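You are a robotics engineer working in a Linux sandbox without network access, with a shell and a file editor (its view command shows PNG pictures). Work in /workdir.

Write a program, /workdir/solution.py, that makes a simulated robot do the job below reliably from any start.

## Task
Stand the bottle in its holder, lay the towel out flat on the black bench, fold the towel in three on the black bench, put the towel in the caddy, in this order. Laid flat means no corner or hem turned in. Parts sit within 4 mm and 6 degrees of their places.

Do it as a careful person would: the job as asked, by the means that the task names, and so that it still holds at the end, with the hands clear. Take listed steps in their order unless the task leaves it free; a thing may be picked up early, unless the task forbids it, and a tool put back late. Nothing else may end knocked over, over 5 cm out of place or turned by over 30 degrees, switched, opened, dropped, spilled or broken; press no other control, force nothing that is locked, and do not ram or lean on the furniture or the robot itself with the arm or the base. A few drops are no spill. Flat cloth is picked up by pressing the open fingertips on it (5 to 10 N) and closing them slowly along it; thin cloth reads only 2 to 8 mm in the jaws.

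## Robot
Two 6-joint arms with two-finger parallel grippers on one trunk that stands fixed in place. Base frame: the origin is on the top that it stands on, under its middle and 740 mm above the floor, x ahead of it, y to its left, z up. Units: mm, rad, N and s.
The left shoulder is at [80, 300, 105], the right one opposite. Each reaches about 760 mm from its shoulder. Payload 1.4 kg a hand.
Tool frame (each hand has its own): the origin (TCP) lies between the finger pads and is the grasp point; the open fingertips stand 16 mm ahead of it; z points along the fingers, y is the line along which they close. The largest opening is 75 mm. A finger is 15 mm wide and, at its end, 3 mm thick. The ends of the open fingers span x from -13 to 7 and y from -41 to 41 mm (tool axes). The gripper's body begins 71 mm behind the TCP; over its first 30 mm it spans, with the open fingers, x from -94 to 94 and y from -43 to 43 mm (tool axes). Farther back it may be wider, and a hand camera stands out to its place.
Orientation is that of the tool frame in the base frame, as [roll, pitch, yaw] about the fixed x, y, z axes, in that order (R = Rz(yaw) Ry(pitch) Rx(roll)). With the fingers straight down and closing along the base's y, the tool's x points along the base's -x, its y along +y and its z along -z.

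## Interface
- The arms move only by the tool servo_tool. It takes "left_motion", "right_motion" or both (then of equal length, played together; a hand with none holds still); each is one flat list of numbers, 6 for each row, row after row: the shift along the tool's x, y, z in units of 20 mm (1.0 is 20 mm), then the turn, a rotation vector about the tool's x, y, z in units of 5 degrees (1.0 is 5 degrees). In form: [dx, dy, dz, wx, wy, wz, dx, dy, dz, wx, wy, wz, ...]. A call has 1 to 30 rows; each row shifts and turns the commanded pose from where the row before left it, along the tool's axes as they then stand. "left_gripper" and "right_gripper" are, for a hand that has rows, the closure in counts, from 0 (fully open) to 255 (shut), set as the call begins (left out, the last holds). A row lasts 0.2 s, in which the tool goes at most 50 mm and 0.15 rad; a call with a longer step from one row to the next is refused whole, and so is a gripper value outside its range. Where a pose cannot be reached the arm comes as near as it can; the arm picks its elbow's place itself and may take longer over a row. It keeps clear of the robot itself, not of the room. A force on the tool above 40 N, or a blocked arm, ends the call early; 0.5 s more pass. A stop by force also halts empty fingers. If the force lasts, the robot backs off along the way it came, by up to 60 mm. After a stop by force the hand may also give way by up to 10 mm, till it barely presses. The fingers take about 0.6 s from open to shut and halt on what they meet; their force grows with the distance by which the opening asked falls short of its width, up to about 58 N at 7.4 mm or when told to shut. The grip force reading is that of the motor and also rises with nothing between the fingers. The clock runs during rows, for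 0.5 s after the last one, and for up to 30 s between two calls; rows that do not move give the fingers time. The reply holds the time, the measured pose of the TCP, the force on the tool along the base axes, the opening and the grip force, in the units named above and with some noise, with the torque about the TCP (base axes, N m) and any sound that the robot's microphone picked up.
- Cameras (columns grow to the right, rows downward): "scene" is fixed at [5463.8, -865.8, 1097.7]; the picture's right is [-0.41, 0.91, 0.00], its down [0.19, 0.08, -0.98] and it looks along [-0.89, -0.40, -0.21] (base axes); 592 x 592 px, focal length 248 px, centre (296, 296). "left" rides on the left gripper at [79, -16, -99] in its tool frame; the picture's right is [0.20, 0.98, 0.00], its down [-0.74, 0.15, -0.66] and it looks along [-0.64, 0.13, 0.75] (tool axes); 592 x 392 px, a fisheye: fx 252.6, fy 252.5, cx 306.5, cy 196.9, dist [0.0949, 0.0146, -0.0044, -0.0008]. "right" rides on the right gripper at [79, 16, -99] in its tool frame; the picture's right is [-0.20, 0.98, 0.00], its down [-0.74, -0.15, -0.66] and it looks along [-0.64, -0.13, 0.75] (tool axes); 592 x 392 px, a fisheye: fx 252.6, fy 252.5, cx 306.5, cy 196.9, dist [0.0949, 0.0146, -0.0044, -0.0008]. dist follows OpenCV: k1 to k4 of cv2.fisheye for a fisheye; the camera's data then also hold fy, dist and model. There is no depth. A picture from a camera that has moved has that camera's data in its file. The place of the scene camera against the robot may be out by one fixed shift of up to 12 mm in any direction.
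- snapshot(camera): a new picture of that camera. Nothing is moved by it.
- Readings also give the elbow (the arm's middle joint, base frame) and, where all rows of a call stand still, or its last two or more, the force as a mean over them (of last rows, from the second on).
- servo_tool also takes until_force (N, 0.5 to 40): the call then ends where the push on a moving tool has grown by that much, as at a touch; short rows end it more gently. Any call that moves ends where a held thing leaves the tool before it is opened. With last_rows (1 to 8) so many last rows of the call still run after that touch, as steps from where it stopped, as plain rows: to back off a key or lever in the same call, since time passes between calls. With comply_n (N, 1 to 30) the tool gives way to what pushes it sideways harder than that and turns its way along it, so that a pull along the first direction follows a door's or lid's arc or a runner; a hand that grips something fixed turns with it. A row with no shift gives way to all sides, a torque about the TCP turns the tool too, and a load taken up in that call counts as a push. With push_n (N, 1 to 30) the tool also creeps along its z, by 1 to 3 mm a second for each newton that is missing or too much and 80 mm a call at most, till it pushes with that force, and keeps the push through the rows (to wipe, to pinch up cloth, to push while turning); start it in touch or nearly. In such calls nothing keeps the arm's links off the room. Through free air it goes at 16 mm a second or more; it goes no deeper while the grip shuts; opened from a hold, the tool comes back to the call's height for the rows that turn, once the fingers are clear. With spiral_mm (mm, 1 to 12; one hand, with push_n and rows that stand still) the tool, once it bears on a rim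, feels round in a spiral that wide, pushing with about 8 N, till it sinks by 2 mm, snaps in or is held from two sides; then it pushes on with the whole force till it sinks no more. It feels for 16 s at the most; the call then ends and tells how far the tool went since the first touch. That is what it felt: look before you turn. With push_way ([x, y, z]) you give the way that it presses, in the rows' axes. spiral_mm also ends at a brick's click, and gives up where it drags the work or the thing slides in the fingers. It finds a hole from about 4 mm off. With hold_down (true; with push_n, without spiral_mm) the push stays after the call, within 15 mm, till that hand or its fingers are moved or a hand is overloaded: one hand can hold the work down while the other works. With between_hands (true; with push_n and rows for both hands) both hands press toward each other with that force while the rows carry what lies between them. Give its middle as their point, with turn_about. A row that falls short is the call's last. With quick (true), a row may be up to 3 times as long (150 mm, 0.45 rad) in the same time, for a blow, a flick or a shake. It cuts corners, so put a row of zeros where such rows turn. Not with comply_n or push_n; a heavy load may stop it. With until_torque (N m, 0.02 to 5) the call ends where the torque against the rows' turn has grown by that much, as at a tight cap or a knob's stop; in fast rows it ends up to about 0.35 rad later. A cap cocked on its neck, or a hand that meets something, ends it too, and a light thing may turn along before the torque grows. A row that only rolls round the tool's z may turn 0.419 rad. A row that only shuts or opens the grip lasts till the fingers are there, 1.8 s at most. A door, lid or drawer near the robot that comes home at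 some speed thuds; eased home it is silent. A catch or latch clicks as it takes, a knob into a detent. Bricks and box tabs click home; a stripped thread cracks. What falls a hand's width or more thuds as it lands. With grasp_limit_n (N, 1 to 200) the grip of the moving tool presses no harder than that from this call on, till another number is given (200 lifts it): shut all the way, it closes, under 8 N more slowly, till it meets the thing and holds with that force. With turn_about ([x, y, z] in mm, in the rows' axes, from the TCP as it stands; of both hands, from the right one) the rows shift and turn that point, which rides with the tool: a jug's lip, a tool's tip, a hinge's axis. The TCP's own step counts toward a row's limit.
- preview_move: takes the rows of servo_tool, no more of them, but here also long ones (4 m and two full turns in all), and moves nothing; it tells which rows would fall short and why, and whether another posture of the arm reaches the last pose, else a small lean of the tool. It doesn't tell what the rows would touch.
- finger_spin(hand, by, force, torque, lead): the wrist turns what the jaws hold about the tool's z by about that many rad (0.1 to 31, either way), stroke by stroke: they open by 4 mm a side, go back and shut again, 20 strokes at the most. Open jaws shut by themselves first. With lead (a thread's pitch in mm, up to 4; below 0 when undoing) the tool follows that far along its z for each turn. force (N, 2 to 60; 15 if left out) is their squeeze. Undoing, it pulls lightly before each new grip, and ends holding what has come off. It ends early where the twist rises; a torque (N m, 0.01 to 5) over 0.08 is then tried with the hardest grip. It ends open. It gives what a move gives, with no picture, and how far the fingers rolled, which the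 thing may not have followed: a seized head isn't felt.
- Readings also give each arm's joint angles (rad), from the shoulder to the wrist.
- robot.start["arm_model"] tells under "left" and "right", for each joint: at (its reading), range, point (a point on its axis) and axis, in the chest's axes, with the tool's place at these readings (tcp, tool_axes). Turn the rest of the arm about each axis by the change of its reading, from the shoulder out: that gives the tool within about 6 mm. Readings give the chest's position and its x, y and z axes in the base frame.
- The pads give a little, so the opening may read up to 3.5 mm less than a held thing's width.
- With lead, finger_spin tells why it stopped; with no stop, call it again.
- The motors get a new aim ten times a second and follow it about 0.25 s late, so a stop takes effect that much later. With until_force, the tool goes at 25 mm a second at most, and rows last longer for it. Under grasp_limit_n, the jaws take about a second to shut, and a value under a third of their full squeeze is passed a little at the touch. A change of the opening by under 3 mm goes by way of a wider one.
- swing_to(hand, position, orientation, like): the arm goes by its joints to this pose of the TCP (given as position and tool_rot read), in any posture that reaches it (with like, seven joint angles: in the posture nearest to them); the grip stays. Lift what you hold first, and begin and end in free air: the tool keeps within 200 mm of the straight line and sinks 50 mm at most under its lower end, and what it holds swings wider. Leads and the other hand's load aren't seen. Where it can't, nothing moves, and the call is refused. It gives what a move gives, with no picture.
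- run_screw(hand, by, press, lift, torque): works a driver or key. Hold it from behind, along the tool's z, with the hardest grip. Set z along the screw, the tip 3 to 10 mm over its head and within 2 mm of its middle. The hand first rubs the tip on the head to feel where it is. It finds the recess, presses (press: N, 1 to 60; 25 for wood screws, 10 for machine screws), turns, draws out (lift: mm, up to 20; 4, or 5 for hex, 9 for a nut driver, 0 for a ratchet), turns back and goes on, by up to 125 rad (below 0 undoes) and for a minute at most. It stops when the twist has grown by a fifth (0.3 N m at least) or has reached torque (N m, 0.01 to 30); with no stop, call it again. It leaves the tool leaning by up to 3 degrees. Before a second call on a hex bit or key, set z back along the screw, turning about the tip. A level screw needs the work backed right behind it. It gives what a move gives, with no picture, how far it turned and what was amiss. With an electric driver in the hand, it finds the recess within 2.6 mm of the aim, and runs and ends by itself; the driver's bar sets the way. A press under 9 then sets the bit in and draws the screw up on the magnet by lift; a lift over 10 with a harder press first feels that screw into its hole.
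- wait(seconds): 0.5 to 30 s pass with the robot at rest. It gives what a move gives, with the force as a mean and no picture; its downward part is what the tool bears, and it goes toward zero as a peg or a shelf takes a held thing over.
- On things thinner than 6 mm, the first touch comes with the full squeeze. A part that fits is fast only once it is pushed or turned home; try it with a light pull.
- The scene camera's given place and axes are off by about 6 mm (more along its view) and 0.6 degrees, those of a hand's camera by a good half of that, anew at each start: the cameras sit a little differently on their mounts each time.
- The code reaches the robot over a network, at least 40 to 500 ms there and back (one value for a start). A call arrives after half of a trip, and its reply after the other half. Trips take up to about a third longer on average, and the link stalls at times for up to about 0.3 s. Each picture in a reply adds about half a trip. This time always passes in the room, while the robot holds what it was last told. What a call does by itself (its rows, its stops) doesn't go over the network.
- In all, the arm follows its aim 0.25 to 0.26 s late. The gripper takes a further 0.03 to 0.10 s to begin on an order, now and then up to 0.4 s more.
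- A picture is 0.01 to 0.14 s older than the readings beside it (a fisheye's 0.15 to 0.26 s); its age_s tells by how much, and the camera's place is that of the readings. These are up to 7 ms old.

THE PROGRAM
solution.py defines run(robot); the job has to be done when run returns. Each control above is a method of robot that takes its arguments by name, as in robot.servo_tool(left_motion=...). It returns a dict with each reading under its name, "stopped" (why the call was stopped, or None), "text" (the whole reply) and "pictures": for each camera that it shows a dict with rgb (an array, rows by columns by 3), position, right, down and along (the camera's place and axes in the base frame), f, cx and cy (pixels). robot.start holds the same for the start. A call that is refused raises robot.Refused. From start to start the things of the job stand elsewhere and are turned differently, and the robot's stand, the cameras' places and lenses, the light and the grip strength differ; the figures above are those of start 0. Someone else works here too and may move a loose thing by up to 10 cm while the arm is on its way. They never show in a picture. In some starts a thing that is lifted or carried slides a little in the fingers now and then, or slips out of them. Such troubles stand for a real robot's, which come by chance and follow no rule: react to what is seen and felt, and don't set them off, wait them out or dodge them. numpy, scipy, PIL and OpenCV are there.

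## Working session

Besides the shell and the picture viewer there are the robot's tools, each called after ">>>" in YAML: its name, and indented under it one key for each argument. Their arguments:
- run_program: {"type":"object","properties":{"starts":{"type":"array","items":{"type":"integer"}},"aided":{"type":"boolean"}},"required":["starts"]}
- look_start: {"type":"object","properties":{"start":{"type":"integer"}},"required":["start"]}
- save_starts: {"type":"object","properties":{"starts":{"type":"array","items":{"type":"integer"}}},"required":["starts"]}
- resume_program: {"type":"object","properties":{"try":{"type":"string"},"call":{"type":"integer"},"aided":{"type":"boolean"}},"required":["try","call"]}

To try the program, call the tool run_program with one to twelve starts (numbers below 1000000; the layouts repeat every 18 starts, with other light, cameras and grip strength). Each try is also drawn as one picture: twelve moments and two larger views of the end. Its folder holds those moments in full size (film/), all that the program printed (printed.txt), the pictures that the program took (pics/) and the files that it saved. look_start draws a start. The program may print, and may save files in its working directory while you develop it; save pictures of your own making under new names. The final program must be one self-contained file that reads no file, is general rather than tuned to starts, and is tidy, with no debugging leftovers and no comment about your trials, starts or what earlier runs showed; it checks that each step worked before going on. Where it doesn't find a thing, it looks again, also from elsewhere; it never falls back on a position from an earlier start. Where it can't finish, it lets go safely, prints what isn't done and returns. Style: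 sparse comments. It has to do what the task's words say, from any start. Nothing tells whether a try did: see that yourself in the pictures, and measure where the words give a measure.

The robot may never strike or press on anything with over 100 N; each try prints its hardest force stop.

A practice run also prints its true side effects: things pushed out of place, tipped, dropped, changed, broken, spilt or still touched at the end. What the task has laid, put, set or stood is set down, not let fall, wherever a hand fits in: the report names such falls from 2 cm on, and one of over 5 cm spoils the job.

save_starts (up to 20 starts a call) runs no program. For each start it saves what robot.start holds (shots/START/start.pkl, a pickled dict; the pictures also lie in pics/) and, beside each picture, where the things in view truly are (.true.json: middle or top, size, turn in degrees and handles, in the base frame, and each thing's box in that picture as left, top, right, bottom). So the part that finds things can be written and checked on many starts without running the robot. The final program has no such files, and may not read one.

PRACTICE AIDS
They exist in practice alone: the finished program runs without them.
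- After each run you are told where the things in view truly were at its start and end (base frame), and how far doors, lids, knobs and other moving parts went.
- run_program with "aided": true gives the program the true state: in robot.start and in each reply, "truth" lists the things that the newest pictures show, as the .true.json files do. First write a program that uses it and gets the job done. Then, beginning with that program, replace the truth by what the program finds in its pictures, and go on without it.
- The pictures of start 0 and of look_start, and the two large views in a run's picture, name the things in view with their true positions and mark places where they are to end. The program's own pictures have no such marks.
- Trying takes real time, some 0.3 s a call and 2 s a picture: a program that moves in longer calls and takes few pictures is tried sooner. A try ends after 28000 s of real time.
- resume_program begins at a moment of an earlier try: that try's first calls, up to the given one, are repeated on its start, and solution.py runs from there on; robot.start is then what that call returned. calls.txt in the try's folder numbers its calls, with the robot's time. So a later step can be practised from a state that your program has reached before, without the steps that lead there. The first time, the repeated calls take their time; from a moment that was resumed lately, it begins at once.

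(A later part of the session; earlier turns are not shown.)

```bash
cd /workdir/dev; cat p1_core.py
```

```text
from collections import namedtuple
from contextlib import suppress

import cv2
import numpy as np
from scipy.ndimage import gaussian_filter1d, maximum_filter1d

HANDS = ("left", "right")
SIDE = {"left": 1.0, "right": -1.0}
JOINTS = [0, 1, 3, 4, 5, 6]
DEG = np.pi / 180
UP = np.array([0.0, 0.0, 1.0])
TIP = np.array([0.0, 0.0, 16.0])
OPENING = 75.0
MAST_RADIUS = 50.0
ROW = np.repeat([20.0, 5 * DEG], 3)


class Trouble(Exception):
    """A step cannot be done."""


# ---------------------------------------------------------------- geometry

def turn(vector):
    return cv2.Rodrigues(np.asarray(vector, float))[0]


def turn_of(matrix):
    return cv2.Rodrigues(matrix)[0].ravel()


def squared(matrix):
    u, _, vt = np.linalg.svd(np.asarray(matrix, float))
    return u @ vt


def norm(v):
    return np.linalg.norm(v, axis=-1)


def unit(v):
    return v / (norm(v)[..., None] + 1e-12)


def at(xy, z):
    return np.array([xy[0], xy[1], z], float)


def heading(v):
    return np.arctan2(v[1], v[0])


def way(angle):
    return np.array([np.cos(angle), np.sin(angle)])


def left_of(v):
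    return np.array([-v[1], v[0]])


def wrapped(angle, period=2 * np.pi):
    return (angle + period / 2) % period - period / 2


def facing(yaw, lean=0.0, bank=0.0):
    """Fingers down and closing across the heading yaw; lean swings their tips toward it."""
    return turn([0, 0, yaw]) @ turn([0, -lean, 0]) @ turn([bank, 0, 0]) @ np.diag([-1.0, 1.0, -1.0])


def tipped(R, toward, angle):
    """Tool axes with the fingertips swung toward a direction on the bench."""
    return turn(np.cross(at(unit(toward), 0), UP) * angle) @ R


class Arm:
    """Kinematics of one arm. A pose is (fingertip point, tool axes)."""

    SAG = np.array([0, 0.08, 0.32, 0.15, 0, 0]) * DEG
    BULK = np.array([(0, side * y, z, r) for side in (-1, 1) for y, z, r in ((40, -5, 8), (48, -55, 20), (50, -100, 35))]
                    + [(79, 0, -115, 30)])  # balls round the open hand, from the fingertips in tool axes
    STIFFNESS = np.array([80, 80, 80, 10, 10, 10]) * 1000.0

    def __init__(self, start, hand):
        model, chest = start["arm_model"][hand], np.array(start["chest position"])
        self.zero = np.array(model["at"])[JOINTS]
        self.limits = np.array(model["range"])[JOINTS]
        self.points = np.array(model["point"])[JOINTS] + chest
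        self.axes = unit(np.array(model["axis"])[JOINTS])
        self.tool = squared(np.array(model["tool_axes"]).T)
        self.tip = np.array(model["tcp"]) + chest + self.tool @ TIP
        self.base = self.points[0, :2]
        picture = start["pictures"][hand]
        lens = squared(np.array([picture[k] for k in ("right", "down", "along")]).T)
        self.mount = self.tool.T @ (picture["position"] - self.tip), self.tool.T @ lens
        self.tint = np.ones(3, np.float32)  # gains that take the colour cast out of the camera
        self.errors = np.zeros(18)  # joint offsets; the camera's shift and turn; the base's shift and turn

    def chain(self, q, as_read=False):
        base = np.zeros(6) if as_read else self.errors[12:]
        R, points, axes = turn(base[3:]), [], []
        t = base[:3] + self.points[0] - R @ self.points[0]
        for point, axis, angle in zip(self.points, self.axes, q - self.zero):
            points.append(R @ point + t)
            axes.append(R @ axis)
            R = R @ turn(axis * angle)
            t = points[-1] - R @ point
        return R @ self.tip + t, R @ self.tool, np.array(points), np.array(axes)

    def pose(self, q):
        return self.chain(q)[:2]

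    def reported(self, read):
        """The TCP and tool axes that the robot reports at these joint readings."""
        tip, R = self.chain(read, as_read=True)[:2]
        return tip - R @ TIP, R

    def camera(self, q):
        tip, R = self.pose(q)
        return tip + R @ (self.mount[0] + self.errors[6:9]), R @ turn(self.errors[9:12]) @ self.mount[1]

    def error(self, q):
        """True joint angles less the read ones: offsets, and sag under the arm's weight."""
        _, R, P, A = self.chain(q)
        centres = np.vstack([(P[1:4] + P[2:5]) / 2, P[5], P[5] + R @ [10, 0, 40]])
        weights = np.triu(np.ones((6, 5)), -1) * [12.8, 9.8, 3.9, 3.9, 6.9]
        levers = (weights @ centres - weights.sum(1)[:, None] * P) / 1000
        return self.errors[:6] + self.SAG * (levers[:, 0] * A[:, 1] - levers[:, 1] * A[:, 0])

    def pushing(self, q, force):
        """The aim for the soft joints that makes the fingertips push with this force at q."""
        tip, _, P, A = self.chain(q)
        return q + np.cross(A, tip - P) @ force / self.STIFFNESS

    def balls(self, q):
        """Centres and radii of balls round the hand, the wrist and the forearm."""
        tip, R, P, A = self.chain(q)
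        motor = P[4] + 28 * A[4] * np.sign(A[4] @ (P[4] - P[5]))
        centres = np.vstack([tip + self.BULK[:, :3] @ R.T, np.linspace(P[2], P[3], 6), P[4:], motor])
        return centres, np.r_[self.BULK[:, 3], np.full(9, 40)]

    def mast_gap(self, q):
        centres, radii = self.balls(q)
        return (norm(centres[:, :2]) - radii).min() - MAST_RADIUS

    def solve(self, pose, seed=None, margin=0.04):
        """True joint angles for a pose, or None."""
        if seed is None:
            bearing = heading(pose[0][:2] - self.base) * self.axes[0, 2]
            seed = np.r_[bearing, 0.4, 1.6, 0.9, 1.57, 0]
        q = np.array(seed, float)
        low, high = (self.limits + self.error(q)[:, None] + [margin, -margin]).T
        for _ in range(40):
            tip, R, P, A = self.chain(q)
            miss = np.r_[pose[0] - tip, 200 * turn_of(pose[1] @ R.T)]
            if norm(miss) < 0.1:
                return q
            J = np.vstack([np.cross(A, tip - P).T, 200 * A.T])
            step = np.linalg.solve(J.T @ J + 30 * np.eye(6), J.T @ miss)
            q, last = np.clip(q + step / max(1, abs(step).max() / 0.5), low, high), q
            if norm(q - last) < 1e-4:
                break
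        return None


# ---------------------------------------------------------------- pictures

class View:
    """One picture of a hand's fisheye camera, placed by the calibrated arm."""

    # The fingers and the body in the left camera, with a margin, as (shut, open); mirrored for the right one.
    GRIPPER = np.array([[[(304, 143), (320, 150), (315, 325), (180, 320), (205, 265), (226, 242)],
                         [(236, 132), (252, 140), (226, 325), (140, 345), (104, 268), (120, 238)]],
                        [[(298, 160), (314, 145), (330, 156), (392, 262), (412, 325), (295, 325)],
                         [(356, 175), (376, 158), (392, 168), (470, 262), (492, 322), (343, 330)]],
                        [[(172, 312), (295, 305), (312, 292), (440, 325), (440, 400), (175, 400)],
                         [(140, 335), (295, 312), (312, 290), (492, 310), (448, 400), (175, 400)]]]) - [306.5, 196.9]

    def __init__(self, picture, hand, arm, read, width):
        self.raw, self.hand, self.arm, self.read = np.asarray(picture["rgb"]), hand, arm, read
        self.focal = np.array([picture["f"], picture["fy"]])
        self.centre = np.array([picture["cx"], picture["cy"]])
        self.dist = picture["dist"]
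        self.play = np.zeros(6)
        free = np.zeros(self.raw.shape[:2], np.uint8)
        cv2.circle(free, tuple(int(c) for c in self.centre), int(1.21 * self.focal[0]), 1, -1)
        self.lens = free > 0
        for shut, wide in self.GRIPPER * [SIDE[hand], 1] * self.focal / 252.6 + self.centre:
            cv2.fillPoly(free, [(shut + (wide - shut) * width / OPENING).astype(np.int32)], 0)
        self.free = free > 0
        self.place()

    @property
    def rgb(self):
        return self.raw * self.arm.tint

    def place(self):
        self.q = self.read + self.arm.error(self.read) + self.play
        self.eye, self.axes = self.arm.camera(self.q)

    def bent(self, angle):
        k, a = self.dist, np.minimum(angle, 1.5) ** 2
        return angle * (1 + a * (k[0] + a * (k[1] + a * (k[2] + a * k[3]))))

    def pixel(self, points):
        local = (np.asarray(points, float) - self.eye) @ self.axes
        angle = np.arctan2(norm(local[..., :2]), local[..., 2])
        return self.centre + self.focal * unit(local[..., :2]) * self.bent(angle)[..., None]

    def local_ray(self, pixels):
        m = (np.asarray(pixels, float) - self.centre) / self.focal
        table = np.linspace(0, 1.5, 600)
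        angle = np.interp(norm(m), self.bent(table), table)[..., None]
        return np.concatenate([unit(m) * np.sin(angle), np.cos(angle)], -1)

    def ray(self, pixels):
        return self.local_ray(pixels) @ self.axes.T

    def ground(self, pixels, z=0.0):
        ray = self.ray(pixels)
        return self.eye + ray * ((z - self.eye[2]) / np.minimum(ray[..., 2:], -1e-3))

    def sample(self, image, points):
        uv = self.pixel(points).astype(np.float32)
        flat = uv.reshape(-1, uv.shape[-2], 2)
        out = cv2.remap(np.asarray(image, np.float32), flat, None, cv2.INTER_LINEAR)
        return out.reshape(uv.shape[:-1] + image.shape[2:])


def grid(x0, x1, y0, y1, step, z=0.0):
    X, Y = np.meshgrid(np.arange(x0, x1, step), np.arange(y0, y1, step), indexing="ij")
    return np.stack([X, Y, np.full(X.shape, z)], -1).astype(float)


def blur(image, sigma):
    return cv2.GaussianBlur(np.asarray(image, np.float32), (0, 0), sigma)


def disc(radius):
    return cv2.getStructuringElement(cv2.MORPH_ELLIPSE, (2 * radius + 1, 2 * radius + 1))


def shrunk(mask, radius):
    return cv2.erode(mask.astype(np.uint8), disc(radius)) > 0


def grown(mask, radius):
    return cv2.dilate(mask.astype(np.uint8), disc(radius)) > 0


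# ---------------------------------------------------------------- self-calibration

GRAIN = grid(-160, 680, -760, 760, 2.0)


def bench_grain(view):
    """The bench's faint mottling seen from above, and where it shows."""
    smooth = blur(view.rgb, 1.2) + 4
    level = np.log(smooth.mean(2))
    slope = np.hypot(*np.gradient(level))
    plain = view.free & (smooth.max(2) < 1.42 * smooth.min(2)) & (smooth.mean(2) < 160) & (slope < 0.022)
    near = norm(GRAIN - view.eye) ** 2 < 1000 * view.eye[2]
    mask = ((view.sample(shrunk(plain, 2), GRAIN) > 0.99) & near).astype(np.float32)
    level = view.sample(np.log(view.rgb.mean(2) + 4), GRAIN) * mask
    grain = blur(level, 1) / (blur(mask, 1) + 1e-4) - blur(level, 5) / (blur(mask, 5) + 1e-4)
    grain = np.clip(grain, -0.04, 0.04) * mask
    return grain / (np.sqrt(blur(grain ** 2, 8) / (blur(mask, 8) + 1e-3)) + 0.002), mask


def match_grain(first, second, reach, half=20):
    """Pairs of bench points at which two views show the same patch."""
    (a, mask_a), (b, mask_b) = first, second
    shared = cv2.blur(mask_a * mask_b, (2 * half, 2 * half))
    edge, pairs = half + reach, []
    for x in range(edge, a.shape[0] - edge, half):
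        for y in range(edge, a.shape[1] - edge, half):
            if shared[x, y] < 0.6:
                continue
            fit = cv2.matchTemplate(b[x - edge:x + edge, y - edge:y + edge],
                                    a[x - half:x + half, y - half:y + half], cv2.TM_CCORR_NORMED)
            _, peak, _, (j, i) = cv2.minMaxLoc(fit)
            if peak > 0.5 and 0 < i < 2 * reach and 0 < j < 2 * reach:
                sides = np.array([[fit[i - 1, j], fit[i + 1, j]], [fit[i, j - 1], fit[i, j + 1]]])
                fine = (sides[:, 1] - sides[:, 0]) / (4 * peak - 2 * sides.sum(1) + 1e-9)
                pairs.append((GRAIN[x, y], GRAIN[x, y] + at(2 * (fine + [i - reach, j - reach]), 0)))
    return np.array(pairs).reshape(-1, 2, 3)


def cross_matrix(vectors):
    return np.cross(np.eye(3), vectors[..., None, :])


class Calibration:
    """Fits the arms' errors so that all views agree on the bench's mottling."""

    SPREAD = np.repeat([1.5 * DEG, 3.0, 0.4 * DEG, 4.0, 0.5 * DEG], [6, 3, 3, 3, 3])
    PLAY = 0.15 * DEG

    def __init__(self, views):
        self.views, self.values = list(views), np.zeros(36 + 6 * len(views))
        for reach in (36, 12, 4):
            self.grains, self.links = [], []
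            for i in range(len(views)):
                self.link(i, reach)
            self.agreed = self.adjust(reach, 12)

    def add(self, view):
        self.views.append(view)
        self.values = np.r_[self.values, np.zeros(6)]
        self.link(len(self.views) - 1, 8)
        self.adjust(4, 5)

    def link(self, i, reach):
        a = self.views[i]
        self.grains.append(bench_grain(a))
        for j, b in enumerate(self.views[:min(i, 20)]):
            pairs = match_grain(self.grains[i], self.grains[j], reach)
            if len(pairs) >= 3:
                self.links.append((i, j, unit(pairs[:, 0] - a.eye) @ a.axes, unit(pairs[:, 1] - b.eye) @ b.axes))

    def motion(self, i):
        """Which values move the camera of view i, and how."""
        view = self.views[i]
        _, R, P, A = view.arm.chain(view.q)
        joints = np.vstack([np.cross(A, view.eye - P).T, A.T])
        base = np.eye(6)
        base[:3, 3:] = -cross_matrix(view.eye - P[0])
        index = np.r_[18 * HANDS.index(view.hand) + np.arange(18), 36 + 6 * i + np.arange(6)]
        return index, np.hstack([joints, np.kron(np.eye(2), R), base, joints])

    def adjust(self, reach, rounds):
        spread = np.r_[self.SPREAD, self.SPREAD, np.full(len(self.values) - 36, self.PLAY)]
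        for k in range(rounds):
            motions = [self.motion(i) for i in range(len(self.views))]
            H, slope, agreed = np.diag(spread ** -2.0), self.values / spread ** 2, 0
            tolerance = max(0.7, reach * 0.5 * 0.65 ** k) / 250
            for i, j, rays_a, rays_b in self.links:
                a, b = self.views[i], self.views[j]
                rays = rays_a @ a.axes.T
                drops = -rays * (a.eye[2] / rays[:, 2:])
                slide = np.eye(3) - (rays / rays[:, 2:])[:, :, None] * UP
                seen = a.eye + drops - b.eye
                along = unit(seen)
                across = (np.eye(3) - along[:, :, None] * along[:, None]) / norm(seen)[:, None, None]
                by_a = across @ np.concatenate([slide, -slide @ cross_matrix(drops)], 2)
                by_b = np.concatenate([-across, cross_matrix(along)], 2)
                J = np.hstack([by_a.reshape(-1, 6) @ motions[i][1], by_b.reshape(-1, 6) @ motions[j][1]])
                index = np.r_[motions[i][0], motions[j][0]]
                miss = along - rays_b @ b.axes.T
                weight = np.repeat((tolerance / (tolerance ** 2 + norm(miss) ** 2)) ** 2, 3)
                np.add.at(H, np.ix_(index, index), J.T @ (J * weight[:, None]))
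                np.add.at(slope, index, J.T @ (weight * miss.ravel()))
                agreed += np.sum(norm(miss) < 1 / 250)
            self.values = self.values - np.linalg.solve(H, slope)
            for view, (index, _) in zip(self.views, motions):
                view.arm.errors, view.play = np.split(self.values[index], [18])
                view.place()
        return agreed


# ---------------------------------------------------------------- motion

def between(a, b, t):
    return a[0] + (b[0] - a[0]) * t, turn(turn_of(b[1] @ a[1].T) * t) @ a[1]


def steps_for(a, b, pace):
    shift = (b[0] - b[1] @ TIP) - (a[0] - a[1] @ TIP)
    return max(norm(shift) / pace, norm(b[0] - a[0]) / pace, norm(turn_of(b[1] @ a[1].T)) / 0.13)


class Rig:
    """Both arms, moved and read in calibrated coordinates."""

    def __init__(self, robot):
        self.robot, self.now = robot, robot.start
        self.arms = {hand: Arm(robot.start, hand) for hand in HANDS}
        self.sent = {hand: self.read(hand) for hand in HANDS}  # joint readings last asked for
        self.adrift = set(HANDS)  # hands whose commanded pose is only roughly known
        self.laden = set()  # hands that have pinched the towel
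        self.calibration = None

    def read(self, hand):
        return np.array(self.now[hand + "_joint angles"])[JOINTS]

    def joints(self, hand):
        return self.read(hand) + self.arms[hand].error(self.read(hand))

    def aim(self, hand):
        return self.sent[hand] + self.arms[hand].error(self.sent[hand])

    def pose(self, hand):
        return self.arms[hand].pose(self.joints(hand))

    def width(self, hand):
        return self.now[hand + "_gripper_width"]

    def force(self, hand):
        return np.array(self.now[hand + "_ft_force"])

    def look(self, hand, learn=False):
        picture = self.robot.snapshot(camera=hand)["pictures"][hand]
        view = View(picture, hand, self.arms[hand], self.read(hand), self.width(hand))
        if learn:
            self.calibration.add(view)
        return view

    def send(self, rows, widths=None, **options):
        """Play rows of (shift in mm, turn in rad); tells why they stopped, if they did."""
        count = max([len(r) for r in rows.values()] + [1])
        hands = set(rows) | set(widths or ())
        for first in range(0, count, 30):
            call = dict(options)
            for hand in hands:
                block = np.zeros((min(30, count - first), 6))
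                part = np.reshape(rows.get(hand, []), (-1, 6))[first:first + 30]
                block[:len(part)] = part / ROW
                call[hand + "_motion"] = block.ravel().tolist()
                if widths and hand in widths:
                    call[hand + "_gripper"] = int(round(255 * np.clip(1 - widths[hand] / OPENING, 0, 1)))
            self.now = self.robot.servo_tool(**call)
            if self.now["stopped"] or "out of reach" in self.now["text"]:
                return self.now["stopped"] or "out of reach"
        return None

    def rows(self, hand, path):
        arm = self.arms[hand]
        poses = [arm.reported(read) for read in [self.sent[hand]] + [q - arm.error(q) for q in path]]
        return np.array([np.r_[Ra.T @ (b - a), turn_of(Ra.T @ Rb)] for (a, Ra), (b, Rb) in zip(poses, poses[1:])])

    def play(self, paths, widths=None, still=0, **options):
        """Follow lists of true joint angles."""
        rows = {}
        for hand, path in paths.items():
            rows[hand] = np.vstack([self.rows(hand, path), np.zeros((still, 6))])
            self.sent[hand] = path[-1] - self.arms[hand].error(path[-1])
        stopped = self.send(rows, widths, **options)
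        if stopped:
            self.sent.update({hand: self.read(hand) for hand in paths})
            self.adrift |= set(paths)
            raise Trouble(f"a move was stopped ({stopped})")

    def grip(self, widths, rows=4, **options):
        self.send({hand: np.zeros((rows, 6)) for hand in widths}, widths, **options)

    def arms_gap(self, left, right):
        (a, radii_a), (b, radii_b) = self.arms["left"].balls(left), self.arms["right"].balls(right)
        return (norm(a[:, None] - b) - radii_a[:, None] - radii_b).min()

    def clear(self, routes, slack=10):
        """Whether the hands can go through these poses, even if they miss the last ones by the slack."""
        rows, stations = {}, {}
        for hand, route in routes.items():
            point, R = route[-1]
            misses = [(point + at(way(k * 60 * DEG) * slack * [1, SIDE[hand]], 0), R) for k in range(6)]
            joints = [self.arms[hand].solve(pose, margin=0.01) for pose in route + misses]
            if any(q is None for q in joints):
                return False
            path = list(np.linspace(self.aim(hand), joints[0], 9)[1:]) + joints[1:]
            rows[hand + "_motion"] = (self.rows(hand, path) / ROW).ravel().tolist()
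            stations[hand] = joints[:len(route)]
        if len(routes) == 2 and min(map(self.arms_gap, stations["left"], stations["right"])) < 9:
            return False
        try:
            return "every row is in reach" in self.robot.preview_move(**rows)["text"]
        except self.robot.Refused:
            return False

    def jump(self, hand, read):
        """Go to these joint readings by a way that the robot picks itself."""
        tcp, R = self.arms[hand].reported(read)
        rpy = [np.arctan2(R[2, 1], R[2, 2]), -np.arcsin(R[2, 0]), np.arctan2(R[1, 0], R[0, 0])]
        try:
            self.now = self.robot.swing_to(hand=hand, position=tcp.tolist(), orientation=[float(a) for a in rpy],
                                           like=np.insert(read, 2, 0).tolist())
        except self.robot.Refused:
            return
        self.sent[hand] = read
        self.adrift.discard(hand)

    def anchor(self, hands):
        """Rows are relative, so after a stop the commanded pose is set anew, in free air."""
        for hand in sorted(self.adrift & set(hands)):
            self.jump(hand, self.read(hand))

    def arcs(self, goals, pace=42):
        count = 1
        for hand, goal in goals.items():
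            poses = [self.arms[hand].pose(q) for q in np.linspace(self.aim(hand), goal, 13)]
            count = max(count, int(12 * max(steps_for(a, b, pace) for a, b in zip(poses, poses[1:]))) + 1)
        return {hand: list(np.linspace(self.aim(hand), goal, count + 1)[1:]) for hand, goal in goals.items()}

    def swing(self, goals, widths=None, pace=42, still=0):
        """Go to true joint angles through free air, straight in joint space."""
        self.anchor(goals)
        if widths or any(abs(goal - self.aim(hand)).max() > 1e-3 for hand, goal in goals.items()):
            self.play(self.arcs(goals, pace), widths, still)

    def plan(self, routes, pace=30, starts=None):
        """Joint paths along straight lines through each hand's poses, or None if out of reach."""
        starts = starts or {hand: self.aim(hand) for hand in routes}
        chains = {hand: [self.arms[hand].pose(starts[hand])] + list(route) for hand, route in routes.items()}
        paths = {hand: [starts[hand]] for hand in routes}
        for k in range(len(next(iter(routes.values())))):
            count = int(max(steps_for(c[k], c[k + 1], pace) for c in chains.values())) + 1
            for hand, chain in chains.items():
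                for t in np.arange(1, count + 1) / count:
                    q = self.arms[hand].solve(between(chain[k], chain[k + 1], t), paths[hand][-1], 0.0)
                    if q is None:
                        return None
                    paths[hand].append(q)
        return {hand: path[1:] for hand, path in paths.items()}

    def lag(self, hand):
        """How far friction and load keep the joints behind their aim."""
        return np.clip(self.aim(hand) - self.joints(hand), -2 * DEG, 2 * DEG)

    def move(self, routes, pace=30, widths=None, still=0, exact=False, **options):
        """Follow straight lines; an exact move makes up for the present lag."""
        lags = {hand: self.lag(hand) * exact for hand in routes}
        paths = self.plan(routes, pace, {hand: self.aim(hand) - lags[hand] for hand in routes})
        if paths is None:
            raise Trouble("a place is out of reach")
        self.play({hand: [q + lags[hand] for q in path] for hand, path in paths.items()}, widths, still, **options)

    def settle(self, poses, within=2.0):
        for _ in range(3):
            off = {hand: [pose] for hand, pose in poses.items() if norm(self.pose(hand)[0] - pose[0]) > within}
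            if off:
                self.move(off, 15, still=1, exact=True)


OVER_MIDDLE = np.array([0.2, -0.2, 1.27, 1.43, 1.05, 1.62])
OVER_SIDE = np.array([-0.45, -0.15, 1.15, 1.43, 1.97, -1.95])
OVERVIEW = np.array([-0.35, -0.3, 1.35, 1.43, 1.1, 1.95])
ACROSS = np.array([-0.69, -0.21, 2.51, 1.14, 0.27, 1.56])
PARKED = np.array([0.1, -0.1, 1.45, 1.25, 1.57, 0.0])
ASIDE = np.array([-0.6, -0.1, 1.45, 1.25, 1.57, 0.0])
TOUR = [OVER_MIDDLE, np.array([-0.63, -0.72, 2.46, 1.33, 0.28, 1.17]), np.array([-0.01, 0.44, 1.46, 1.2, 0.17, 0.5]),
        np.array([0.9, -0.37, 1.85, 1.25, 1.61, -1.48]), OVER_SIDE]


def balance(rig):
    for hand, arm in rig.arms.items():
        bench = [view.sample(view.raw, GRAIN)[mask > 0][::20]
                 for view, (_, mask) in zip(rig.calibration.views, rig.calibration.grains) if view.hand == hand]
        colours = np.vstack(bench) + 1
        arm.tint = np.median(colours.mean(1, keepdims=True) / colours, 0)


def survey(rig):
    """Look from several postures, calibrate, and return the views."""
    rig.swing({hand: PARKED for hand in HANDS})
    views = []
    for goals in list(zip(TOUR, TOUR[::-1])) + [(OVERVIEW, OVERVIEW)]:
        rig.swing(dict(zip(HANDS, goals)), still=2)
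        views += [rig.look(hand) for hand in HANDS]
    rig.swing({hand: PARKED for hand in HANDS})
    rig.calibration = Calibration(views)
    if rig.calibration.agreed < 60:
        raise Trouble("the cameras could not be calibrated on the bench")
    balance(rig)
    return views
```

```bash
cd /workdir/dev; cat p2_sight.py p2_towel.py
```

```text
# ---------------------------------------------------------------- finding the hard things

BOTTLE_RADIUS, CAP_HEIGHT = 21.0, 99.0
RIM, FLOOR, HOLDER_INNER, HOLDER_OUTER = 42.0, 4.0, 23.0, 27.0
CADDY_HALF, HOLDER_PLACE, DIVIDER, BAY = np.array([173.5, 108.5]), np.array([40.0, 80.0]), 48.0, -30.0


def channels(rgb):
    return np.moveaxis(np.asarray(rgb, np.float32), -1, 0)


def blueness(rgb):
    r, g, b = channels(rgb)
    return (b - r) / (b + 25)


def orangeness(rgb):
    r, g, b = channels(rgb)
    return np.minimum(r - b, 2.6 * np.minimum(g - b, r - g)) / (r + 20)


def redness(rgb):
    r, g, b = channels(rgb)
    return (r - np.maximum(g, b) - 0.5 * abs(g - b)) / (r + 15)


def red_in_fingers(view):
    tip, R = view.arm.pose(view.q)
    round_tip = tip + grid(-12, 13, -12, 13, 3.0, 6.0) @ R.T
    return np.mean(redness(view.sample(view.rgb, round_tip)) > 0.36) > 0.3


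def blobs(mask, least):
    """The (column, row) pixels of each connected patch."""
    count, labels, stats, _ = cv2.connectedComponentsWithStats(mask.astype(np.uint8))
    return [np.argwhere(labels == k)[:, ::-1] for k in range(1, count) if stats[k, cv2.CC_STAT_AREA] >= least]


def solid_angle(view, pixels):
    ray = view.local_ray(pixels)
    return norm(np.cross(view.local_ray(pixels + [1, 0]) - ray, view.local_ray(pixels + [0, 1]) - ray)).sum()


def on_bench(point):
    return -200 < point[0] < 700 and abs(point[1]) < 850


def best_fit(score, start, spread, rounds=12, count=300):
    """Random search that narrows down, from coarse to fine edges. Gives the values and their score."""
    rng = np.random.default_rng(0)
    mean, scatter = np.array(start, float), np.diag(np.square(spread) + 1e-9)
    for blunt in np.geomspace(3, 0.8, rounds):
        tries = mean + rng.standard_normal((count, len(mean))) @ np.linalg.cholesky(scatter).T
        top = tries[np.argsort(score(tries, blunt))[-count // 12:]]
        mean, scatter = top.mean(0), 0.7 * np.cov(top.T) + 0.3 * scatter
    return mean, score(mean[None], 1.5)[0]


class Bottle:
    """The bottle's foot and axis, fitted to its edges in one picture."""

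    # Edge points as (height, radius, angle from the side facing the camera, the way into the blue).
    RINGS = np.array([(z, r, a * DEG, into) for z, r, into in ((62.5, 21, 1), (69.3, 21, -1), (92, 11.3, 1), (0.7, 19, 0))
                      for a in range(-48, 49, 12)])
    FLANKS = np.array([(z, r, side, into) for side in (-1, 1) for r, into, heights in
                       ((21, 0, range(6, 50, 5)), (11.3, 1, range(94, 105, 2))) for z in heights])

    def __init__(self, view, foot, axis, freedom):
        """freedom: rows of (shift of the foot, change of the axis) along which the guess may be out."""
        self.view, self.guess, self.freedom = view, np.r_[foot, axis], np.array(freedom, float)
        smooth = blur(view.rgb, 0.7)
        self.image = np.dstack([np.log(smooth + 8), np.clip(blueness(smooth), 0.1, 0.5) / 0.4])
        values, self.strength = best_fit(self.score, np.zeros(len(freedom)), np.ones(len(freedom)))
        pose = self.guess + values @ self.freedom
        self.foot, self.axis = pose[:3], unit(pose[3:])

    def edges(self, poses, blunt):
        foot, axis = poses[:, None, :3], unit(poses[:, None, 3:])
        side = np.cross(axis, self.view.eye - foot)
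        front, graze = np.cross(unit(side), axis), np.arccos(np.minimum(self.FLANKS[:, 1] / norm(side), 1))
        spec = np.vstack([self.RINGS, self.FLANKS])
        angle = np.hstack([np.tile(self.RINGS[:, 2], (len(poses), 1)), self.FLANKS[:, 2] * graze])[..., None]
        out = front * np.cos(angle) + unit(side) * np.sin(angle)
        points = foot + axis * spec[:, :1] + out * spec[:, 1:2]
        ring = (np.arange(len(spec)) < len(self.RINGS))[:, None]
        inward = np.where(ring, axis * np.where(spec[:, 3:] < 0, -1, 1), -out) * blunt
        return points + inward, points - inward, spec[:, 3] != 0

    def score(self, values, blunt):
        inside, outside, blue = self.edges(self.guess + values @ self.freedom, blunt)
        step = self.view.sample(self.image, inside) - self.view.sample(self.image, outside)
        fits = np.where(blue, step[..., 3], 0.7 * np.tanh(norm(step[..., :3]) * 1.5))
        return fits.mean(1) - 0.002 * np.sum(values ** 2, 1)


def caps(view):
    """Rays to blue patches that could be the bottle's cap, with their distance judged by size."""
    mask = (blueness(blur(view.rgb, 0.7)) > 0.4) & view.lens
    found = []
    for pixels in blobs(grown(shrunk(mask, 1), 1), 25):
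        spread = np.linalg.eigvalsh(np.cov(pixels.T))
        if spread[1] < 4 * spread[0] and len(pixels) > 0.85 * 4 * np.pi * np.sqrt(spread.prod()):
            found.append((unit(view.ray(pixels).mean(0)), np.sqrt(420 / solid_angle(view, pixels))))
    return found


def cap_at(view, ray, distance, height):
    """The point of the ray that suits both the cap's size and its height, or None."""
    gains = np.array([ray[2] / 4, 8 / distance])
    aims = np.array([(height - view.eye[2]) / 4, 8])
    reach = gains @ aims / (gains @ gains)
    cap = view.eye + ray * reach
    return cap if on_bench(cap) and norm(gains * reach - aims) < 3 else None


def standing_bottle(view, floor=0.0, expected=None):
    places = [cap_at(view, ray, distance, floor + CAP_HEIGHT) for ray, distance in caps(view)] + [expected]
    found = [Bottle(view, at(p, floor), UP, np.eye(6)[:3] * [[5], [5], [1]]) for p in places if p is not None]
    least = 0.19 if expected is None else 0.33
    return max((b for b in found if b.strength > least), key=lambda b: b.strength, default=None)


def consensus(sightings, within):
    """The weighted middle of the largest cluster of (place, weight), or None."""
    if not sightings:
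        return None
    places, weights = (np.array(column) for column in zip(*sightings))
    close = norm(places[:, None] - places) < within
    best = close[np.argmax(close.sum(1) + weights / weights.sum())]
    return np.average(places[best], 0, weights[best])


def trust(view, point):
    sight = point - view.eye
    return (sight[2] / (sight @ sight)) ** 2


def holder_in(view):
    """The middle of the holder's rim in one picture, or None."""
    smooth = blur(view.rgb, 0.6)
    orange = np.clip((orangeness(smooth) - 0.15) / 0.45, 0, 1)
    angles = np.arange(0, 360, 8) * DEG
    out = np.stack([np.cos(angles), np.sin(angles), 0 * angles], -1)

    def score(centres, blunt):
        beyond = unit(centres[0, :2] - view.eye[:2]) @ out[:, :2].T
        ways = np.vstack([out[beyond > -0.3], -out[beyond < -0.2]])
        edge = centres[:, None] + np.vstack([out[beyond > -0.3] * HOLDER_OUTER, out[beyond < -0.2] * HOLDER_INNER])
        step = view.sample(orange, edge - ways * blunt) - view.sample(orange, edge + ways * blunt)
        return step.mean(1) - 0.002 * (centres[:, 2] - RIM) ** 2

    found = [(None, 0.25)]
    for pixels in blobs(grown((orange > 0.7) & view.lens, 1), 40):
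        points = view.ground(pixels, RIM)[:, :2]
        ahead = unit(points.mean(0) - view.eye[:2])
        across = np.array([-ahead[1], ahead[0]])
        middle = ahead * (np.max(points @ ahead) - HOLDER_OUTER) + across * np.mean(points @ across)
        if on_bench(middle) and 40 < np.ptp(points @ across) < 75:
            found.append(best_fit(score, at(middle, RIM), [5, 5, 1.5]))
    return max(found, key=lambda fit: fit[1])[0]


def find_bottle(views):
    bottles = [bottle for bottle in map(standing_bottle, views) if bottle]
    return consensus([(b.foot[:2], trust(b.view, b.foot)) for b in bottles], 20)


def find_holder(views):
    rims = [(holder_in(view), view) for view in views]
    return consensus([(rim[:2], trust(view, rim)) for rim, view in rims if rim is not None], 15)


def towel_points(views):
    plane = grid(-60, 640, -420, 421, 4.0, 8.0)
    seen = sum(view.sample(view.free, plane) for view in views)
    red = sum(view.sample(view.free & (redness(view.rgb) > 0.33), plane) for view in views)
    return plane[red > 0.5 * seen + 0.1][:, :2]


class Caddy:
    """The caddy's pose, from the bright top edges of its walls."""

    def __init__(self, views, holder):
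        plane = grid(holder[0] - 330, holder[0] + 330, holder[1] - 330, holder[1] + 330, 1.0, RIM - 2)
        ridges, weights = np.zeros(plane.shape[:2]), np.zeros(plane.shape[:2])
        for view in views:
            level = np.log(view.sample(view.rgb.mean(2), plane) + 10)
            seen = shrunk(view.sample(view.free, plane) > 0.99, 5)
            ridges += np.clip(blur(level, 1.5) - blur(level, 5), -0.1, 0.1) * seen
            weights += seen
        ridges = (ridges / np.maximum(weights, 1)).astype(np.float32)
        t = np.linspace(-1, 1, 60)[:, None]
        walls = np.vstack([t * [CADDY_HALF[0], 0] + [0, y] for y in (-CADDY_HALF[1], DIVIDER, CADDY_HALF[1])]
                          + [t * [0, CADDY_HALF[1]] + [x, 0] for x in (-CADDY_HALF[0], CADDY_HALF[0])])

        def best(yaws, shifts):
            fits = []
            for yaw in yaws:
                R = turn(UP * yaw)[:2, :2]
                cells = (walls - HOLDER_PLACE) @ R.T + shifts[:, None] + 330
                scores = cv2.remap(ridges, cells[..., ::-1].astype(np.float32), None, cv2.INTER_LINEAR).mean(1)
                fits.append((scores.max(), yaw, holder + shifts[scores.argmax()] - R @ HOLDER_PLACE))
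            return max(fits, key=lambda fit: fit[0])

        yaw = best(np.arange(0, 360, 1.5) * DEG, grid(-9, 10, -9, 10, 3)[..., :2].reshape(-1, 2))[1]
        self.strength, self.yaw, self.centre = best(yaw + np.arange(-2, 2.1, 0.25) * DEG,
                                                    grid(-10, 11, -10, 11, 1)[..., :2].reshape(-1, 2))
        self.views, self.holder = views, holder
        self.bay = self.centre + BAY * way(self.yaw + np.pi / 2)


def bench_front(views):
    """How far ahead the black bench reaches."""
    strip = grid(250, 760, -220, 220, 2.0)
    off, seen = np.zeros(len(strip)), np.zeros(len(strip))
    for view in views:
        colours = view.sample(view.rgb, strip)
        shown = (view.sample(view.free, strip) > 0.99) & (redness(colours) < 0.25)
        if shown[:60].sum() > 500:
            level = np.median(colours[:60][shown[:60]].mean(1))
            off += np.sum(shown & (colours.mean(2) > 1.45 * level), 1)
            seen += shown.sum(1)
    beyond = np.convolve(off > 0.6 * seen, np.ones(7), "same") >= 4
    return strip[np.argmax(beyond) if beyond.any() else -1, 0, 0]


# ---------------------------------------------------------------- seeing the towel

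TOWEL = 297.0
PLANE = grid(-80, 680, -480, 480, 1.0, 1.5)
Gap = namedtuple("Gap", "depth edge inward")  # how far the cloth falls short of a point, where it ends, the way there


def cells(points):
    return tuple(np.clip(np.round(points[..., :2] - PLANE[0, 0, :2]).astype(int), 0, np.array(PLANE.shape[:2]) - 1).T)


class Towel:
    """The towel's outline on the bench, anticlockwise in steps of 1 mm; each part from its sharpest view."""

    def __init__(self, views):
        total, weights = 0, 0
        for view in views:
            smooth = blur(view.rgb, 0.6)
            red = redness(smooth) * view.lens
            shade = np.log(smooth[..., 0] + 5)
            shade -= np.median(shade[red > 0.36]) if np.any(red > 0.36) else 0
            trusted = np.clip(cv2.distanceTransform(np.pad(view.free, 1).astype(np.uint8), cv2.DIST_L2, 3)[1:-1, 1:-1] / 12, 0, 1)
            layers = view.sample(np.dstack([red, shade, trusted]), PLANE)
            weight = (layers[..., 2] + 1e-4) * (400 * view.eye[2] / np.sum((PLANE - view.eye) ** 2, 2)) ** 6
            total, weights = total + layers * weight[..., None], weights + weight
        red, shade, trusted = np.moveaxis(total / weights[..., None], 2, 0)
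        self.views, self.seen, self.mask = views, trusted > 0.05, red > 0.36
        contours = cv2.findContours(self.mask.astype(np.uint8), cv2.RETR_EXTERNAL, cv2.CHAIN_APPROX_NONE)[0]
        contour = max(contours, key=cv2.contourArea, default=None)
        self.area = 0 if contour is None else cv2.contourArea(contour) / TOWEL ** 2
        self.found = self.area > 0.03
        if self.found:
            self.mask = cv2.drawContours(np.zeros(self.mask.shape, np.uint8), [contour], 0, 1, -1) > 0
            self.centre = PLANE[self.mask][:, :2].mean(0)
            points = gaussian_filter1d(PLANE[contour[:, 0, 1], contour[:, 0, 0], :2], 2, 0, mode="wrap")
            run = np.r_[0, np.cumsum(norm(np.diff(points, axis=0)))]
            self.outline = np.stack([np.interp(np.arange(0, run[-1]), run, c) for c in points.T], 1)
            self.inside = shrunk(self.mask, 5)
            self.creases = np.hypot(*np.gradient(blur(shade, 1.5))) * self.inside
            self.rough = blur(self.creases, 25) / (blur(self.inside, 25) + 1e-3)
            self.hidden = ~self.seen[cells(self.outline)]

    def whole(self):
        return self.found and self.area > 0.1 and not self.hidden.any()

    def corners(self):
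        """Jutting points as (quality, index, outward direction), best first."""
        def arms(step):
            return [unit(np.roll(self.outline, k, 0) - self.outline) for k in (step, -step)]

        doubt = 0
        for step, ideal, leeway in ((10, 105, 25), (22, 95, 22), (40, 92, 35)):
            back, on = arms(step)
            angle = np.arctan2(on[:, 0] * back[:, 1] - on[:, 1] * back[:, 0], np.sum(on * back, 1)) % (2 * np.pi)
            doubt = doubt + ((angle / DEG - ideal) / leeway) ** 2
        outward = -unit(sum(arms(22)))
        rough = self.rough[cells(self.outline - outward * 18)]
        sharp = np.where(self.hidden, 0, 1 / (1 + doubt))
        peaks = np.flatnonzero((sharp == maximum_filter1d(sharp, 41, mode="wrap")) & (sharp > 0.06))
        quality = np.sqrt(sharp) / (1 + (rough / 0.008) ** 2)
        return sorted([(quality[i], i, outward[i]) for i in peaks], key=lambda corner: -corner[0])

    def hems(self):
        """Pairs of corners that may be the ends of one hem, as (quality, corner, next corner), best first."""
        corners, pairs = self.corners(), []
        smoother = self.centre - np.average(PLANE[self.mask][:, :2], 0, self.creases[self.mask] + 1e-3)
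        smoother /= max(norm(smoother), 12)
        for a in corners:
            for b in corners:
                length = (b[1] - a[1]) % len(self.outline)
                span = self.outline[b[1]] - self.outline[a[1]]
                if norm(span) > 80 and length < 1.25 * TOWEL and length < len(self.outline) / 2:
                    square = (0.5 - 0.5 * min(unit(span) @ a[2] + 0.4, 1)) * (0.5 + 0.5 * max(unit(span) @ b[2] - 0.4, -1))
                    facing_out = unit(span)[::-1] * [1, -1] @ smoother
                    pairs.append((np.sqrt(a[0] * b[0]) * min(1, square / 0.3) * np.exp(1.2 * facing_out), a, b))
        return sorted(pairs, key=lambda pair: -pair[0])

    def tip_near(self, place, outward, within=35):
        """The outline's farthest point this way round a place, or None if it is no corner."""
        near = np.flatnonzero(norm(self.outline - place) < within) if self.found else []
        if len(near):
            reach = self.outline[near] @ outward
            top = near[reach > reach.max() - 1.5]
            tip = self.outline[top].mean(0)
            if norm(tip - place) < within - 6 and not self.hidden[top].all():
                return tip
        return None


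class Sheet:
    """The rectangle of this depth, a little skewed if need be, that fits the towel's smooth edges."""

    def __init__(self, towel, depth=TOWEL):
        self.towel, self.half, points = towel, np.array([depth, TOWEL]) / 2, towel.outline[::3]

        def outside(poses):
            (x, y), yaw, skew = np.moveaxis(points - poses[:, None, :2], 2, 0), poses[:, 2:3], poses[:, 3:]
            return np.maximum(abs(x * np.cos(yaw) + y * np.sin(yaw)) - self.half[0],
                              abs(y * np.cos(yaw + skew) - x * np.sin(yaw + skew)) - self.half[1])

        def score(poses, blunt):
            out = outside(poses)
            return np.mean(sound / (1 + (out / (2.5 * blunt)) ** 2) - np.maximum(0, out - 2) / 5 - 8 * poses[:, 3:] ** 2, 1)

        steps = unit(np.roll(points, 5, 0) - points)
        sound = 1 / (1 + (towel.rough[cells(points + 15 * steps[:, ::-1] * [1, -1])] / 0.004) ** 2)
        sound /= sound.mean()
        yaw = np.angle(np.sum((steps @ [1, 1j]) ** 4)) / 4
        smoother = unit(np.average(points, 0, sound) - points.mean(0))
        pose = max((best_fit(score, np.r_[towel.centre + shift * smoother, yaw, 0], [10, 10, 0.05, 0.03], count=150)
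                    for shift in (-14, 8)), key=lambda fit: fit[1])[0]
        self.centre, self.yaw = pose[:2], pose[2]
        self.misfit = np.percentile(abs(outside(pose[None])), 95)
        self.axes = np.array([way(self.yaw + pose[3]), way(self.yaw + np.pi / 2)])
        self.corners = self.point(np.array([[-1, 1], [-1, -1], [1, -1], [1, 1]]) * self.half)  # from the near left

    def point(self, local):
        return self.centre + np.asarray(local) @ self.axes

    def local(self, point):
        return (point - self.centre) @ np.linalg.inv(self.axes)

    def side(self, k):
        """Points along the near, right, far or left side, with both of its corners."""
        return np.linspace(self.corners[k], self.corners[(k + 1) % 4], 5)

    def meeting(self, k):
        """Where the towel's two edges next to a corner would meet."""
        offsets, normals, shifts = self.towel.outline - self.corners[k], [], []
        for side in (self.corners[k - 1] - self.corners[k], self.corners[(k + 1) % 4] - self.corners[k]):
            along, normal = offsets @ unit(side), left_of(unit(side))
            stretch = offsets[(along > 35) & (along < min(90, norm(side) - 20)) & (abs(offsets @ normal) < 25)]
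            normals.append(normal)
            shifts.append(np.median(stretch @ normal) if len(stretch) else 0)
        return self.corners[k] + np.linalg.solve(normals, shifts)

    def gap(self, point):
        distance = norm(self.towel.outline - point)
        edge = self.towel.outline[distance < distance.min() * 1.03 + 0.5].mean(0)
        return Gap(0 if self.towel.mask[cells(point)] else distance.min(), edge, unit(edge - point))

    def worst(self, k):
        return max(self.gap(point).depth for point in self.side(k))

    def faults(self):
        """Where a hem or a corner stands up or is turned in, worst first."""
        found = []
        for k in range(4):
            corner, *hem = map(self.gap, self.side(k)[:-1])
            corner = corner if corner.depth > 25 else self.gap(self.meeting(k))
            found += [gap for gap in hem if gap.depth > 9] + [corner] * bool(corner.depth > 7.3)
        return sorted(found, key=lambda gap: -gap.depth)

    def tip(self, k):
        """The towel's corner nearest to the rectangle's, and its outward direction."""
        outward = np.sign(self.local(self.corners[k])) @ self.axes / np.sqrt(2)
        reach = self.towel.outline @ outward
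        return self.towel.outline[reach > reach.max() - 1.5].mean(0), outward
```

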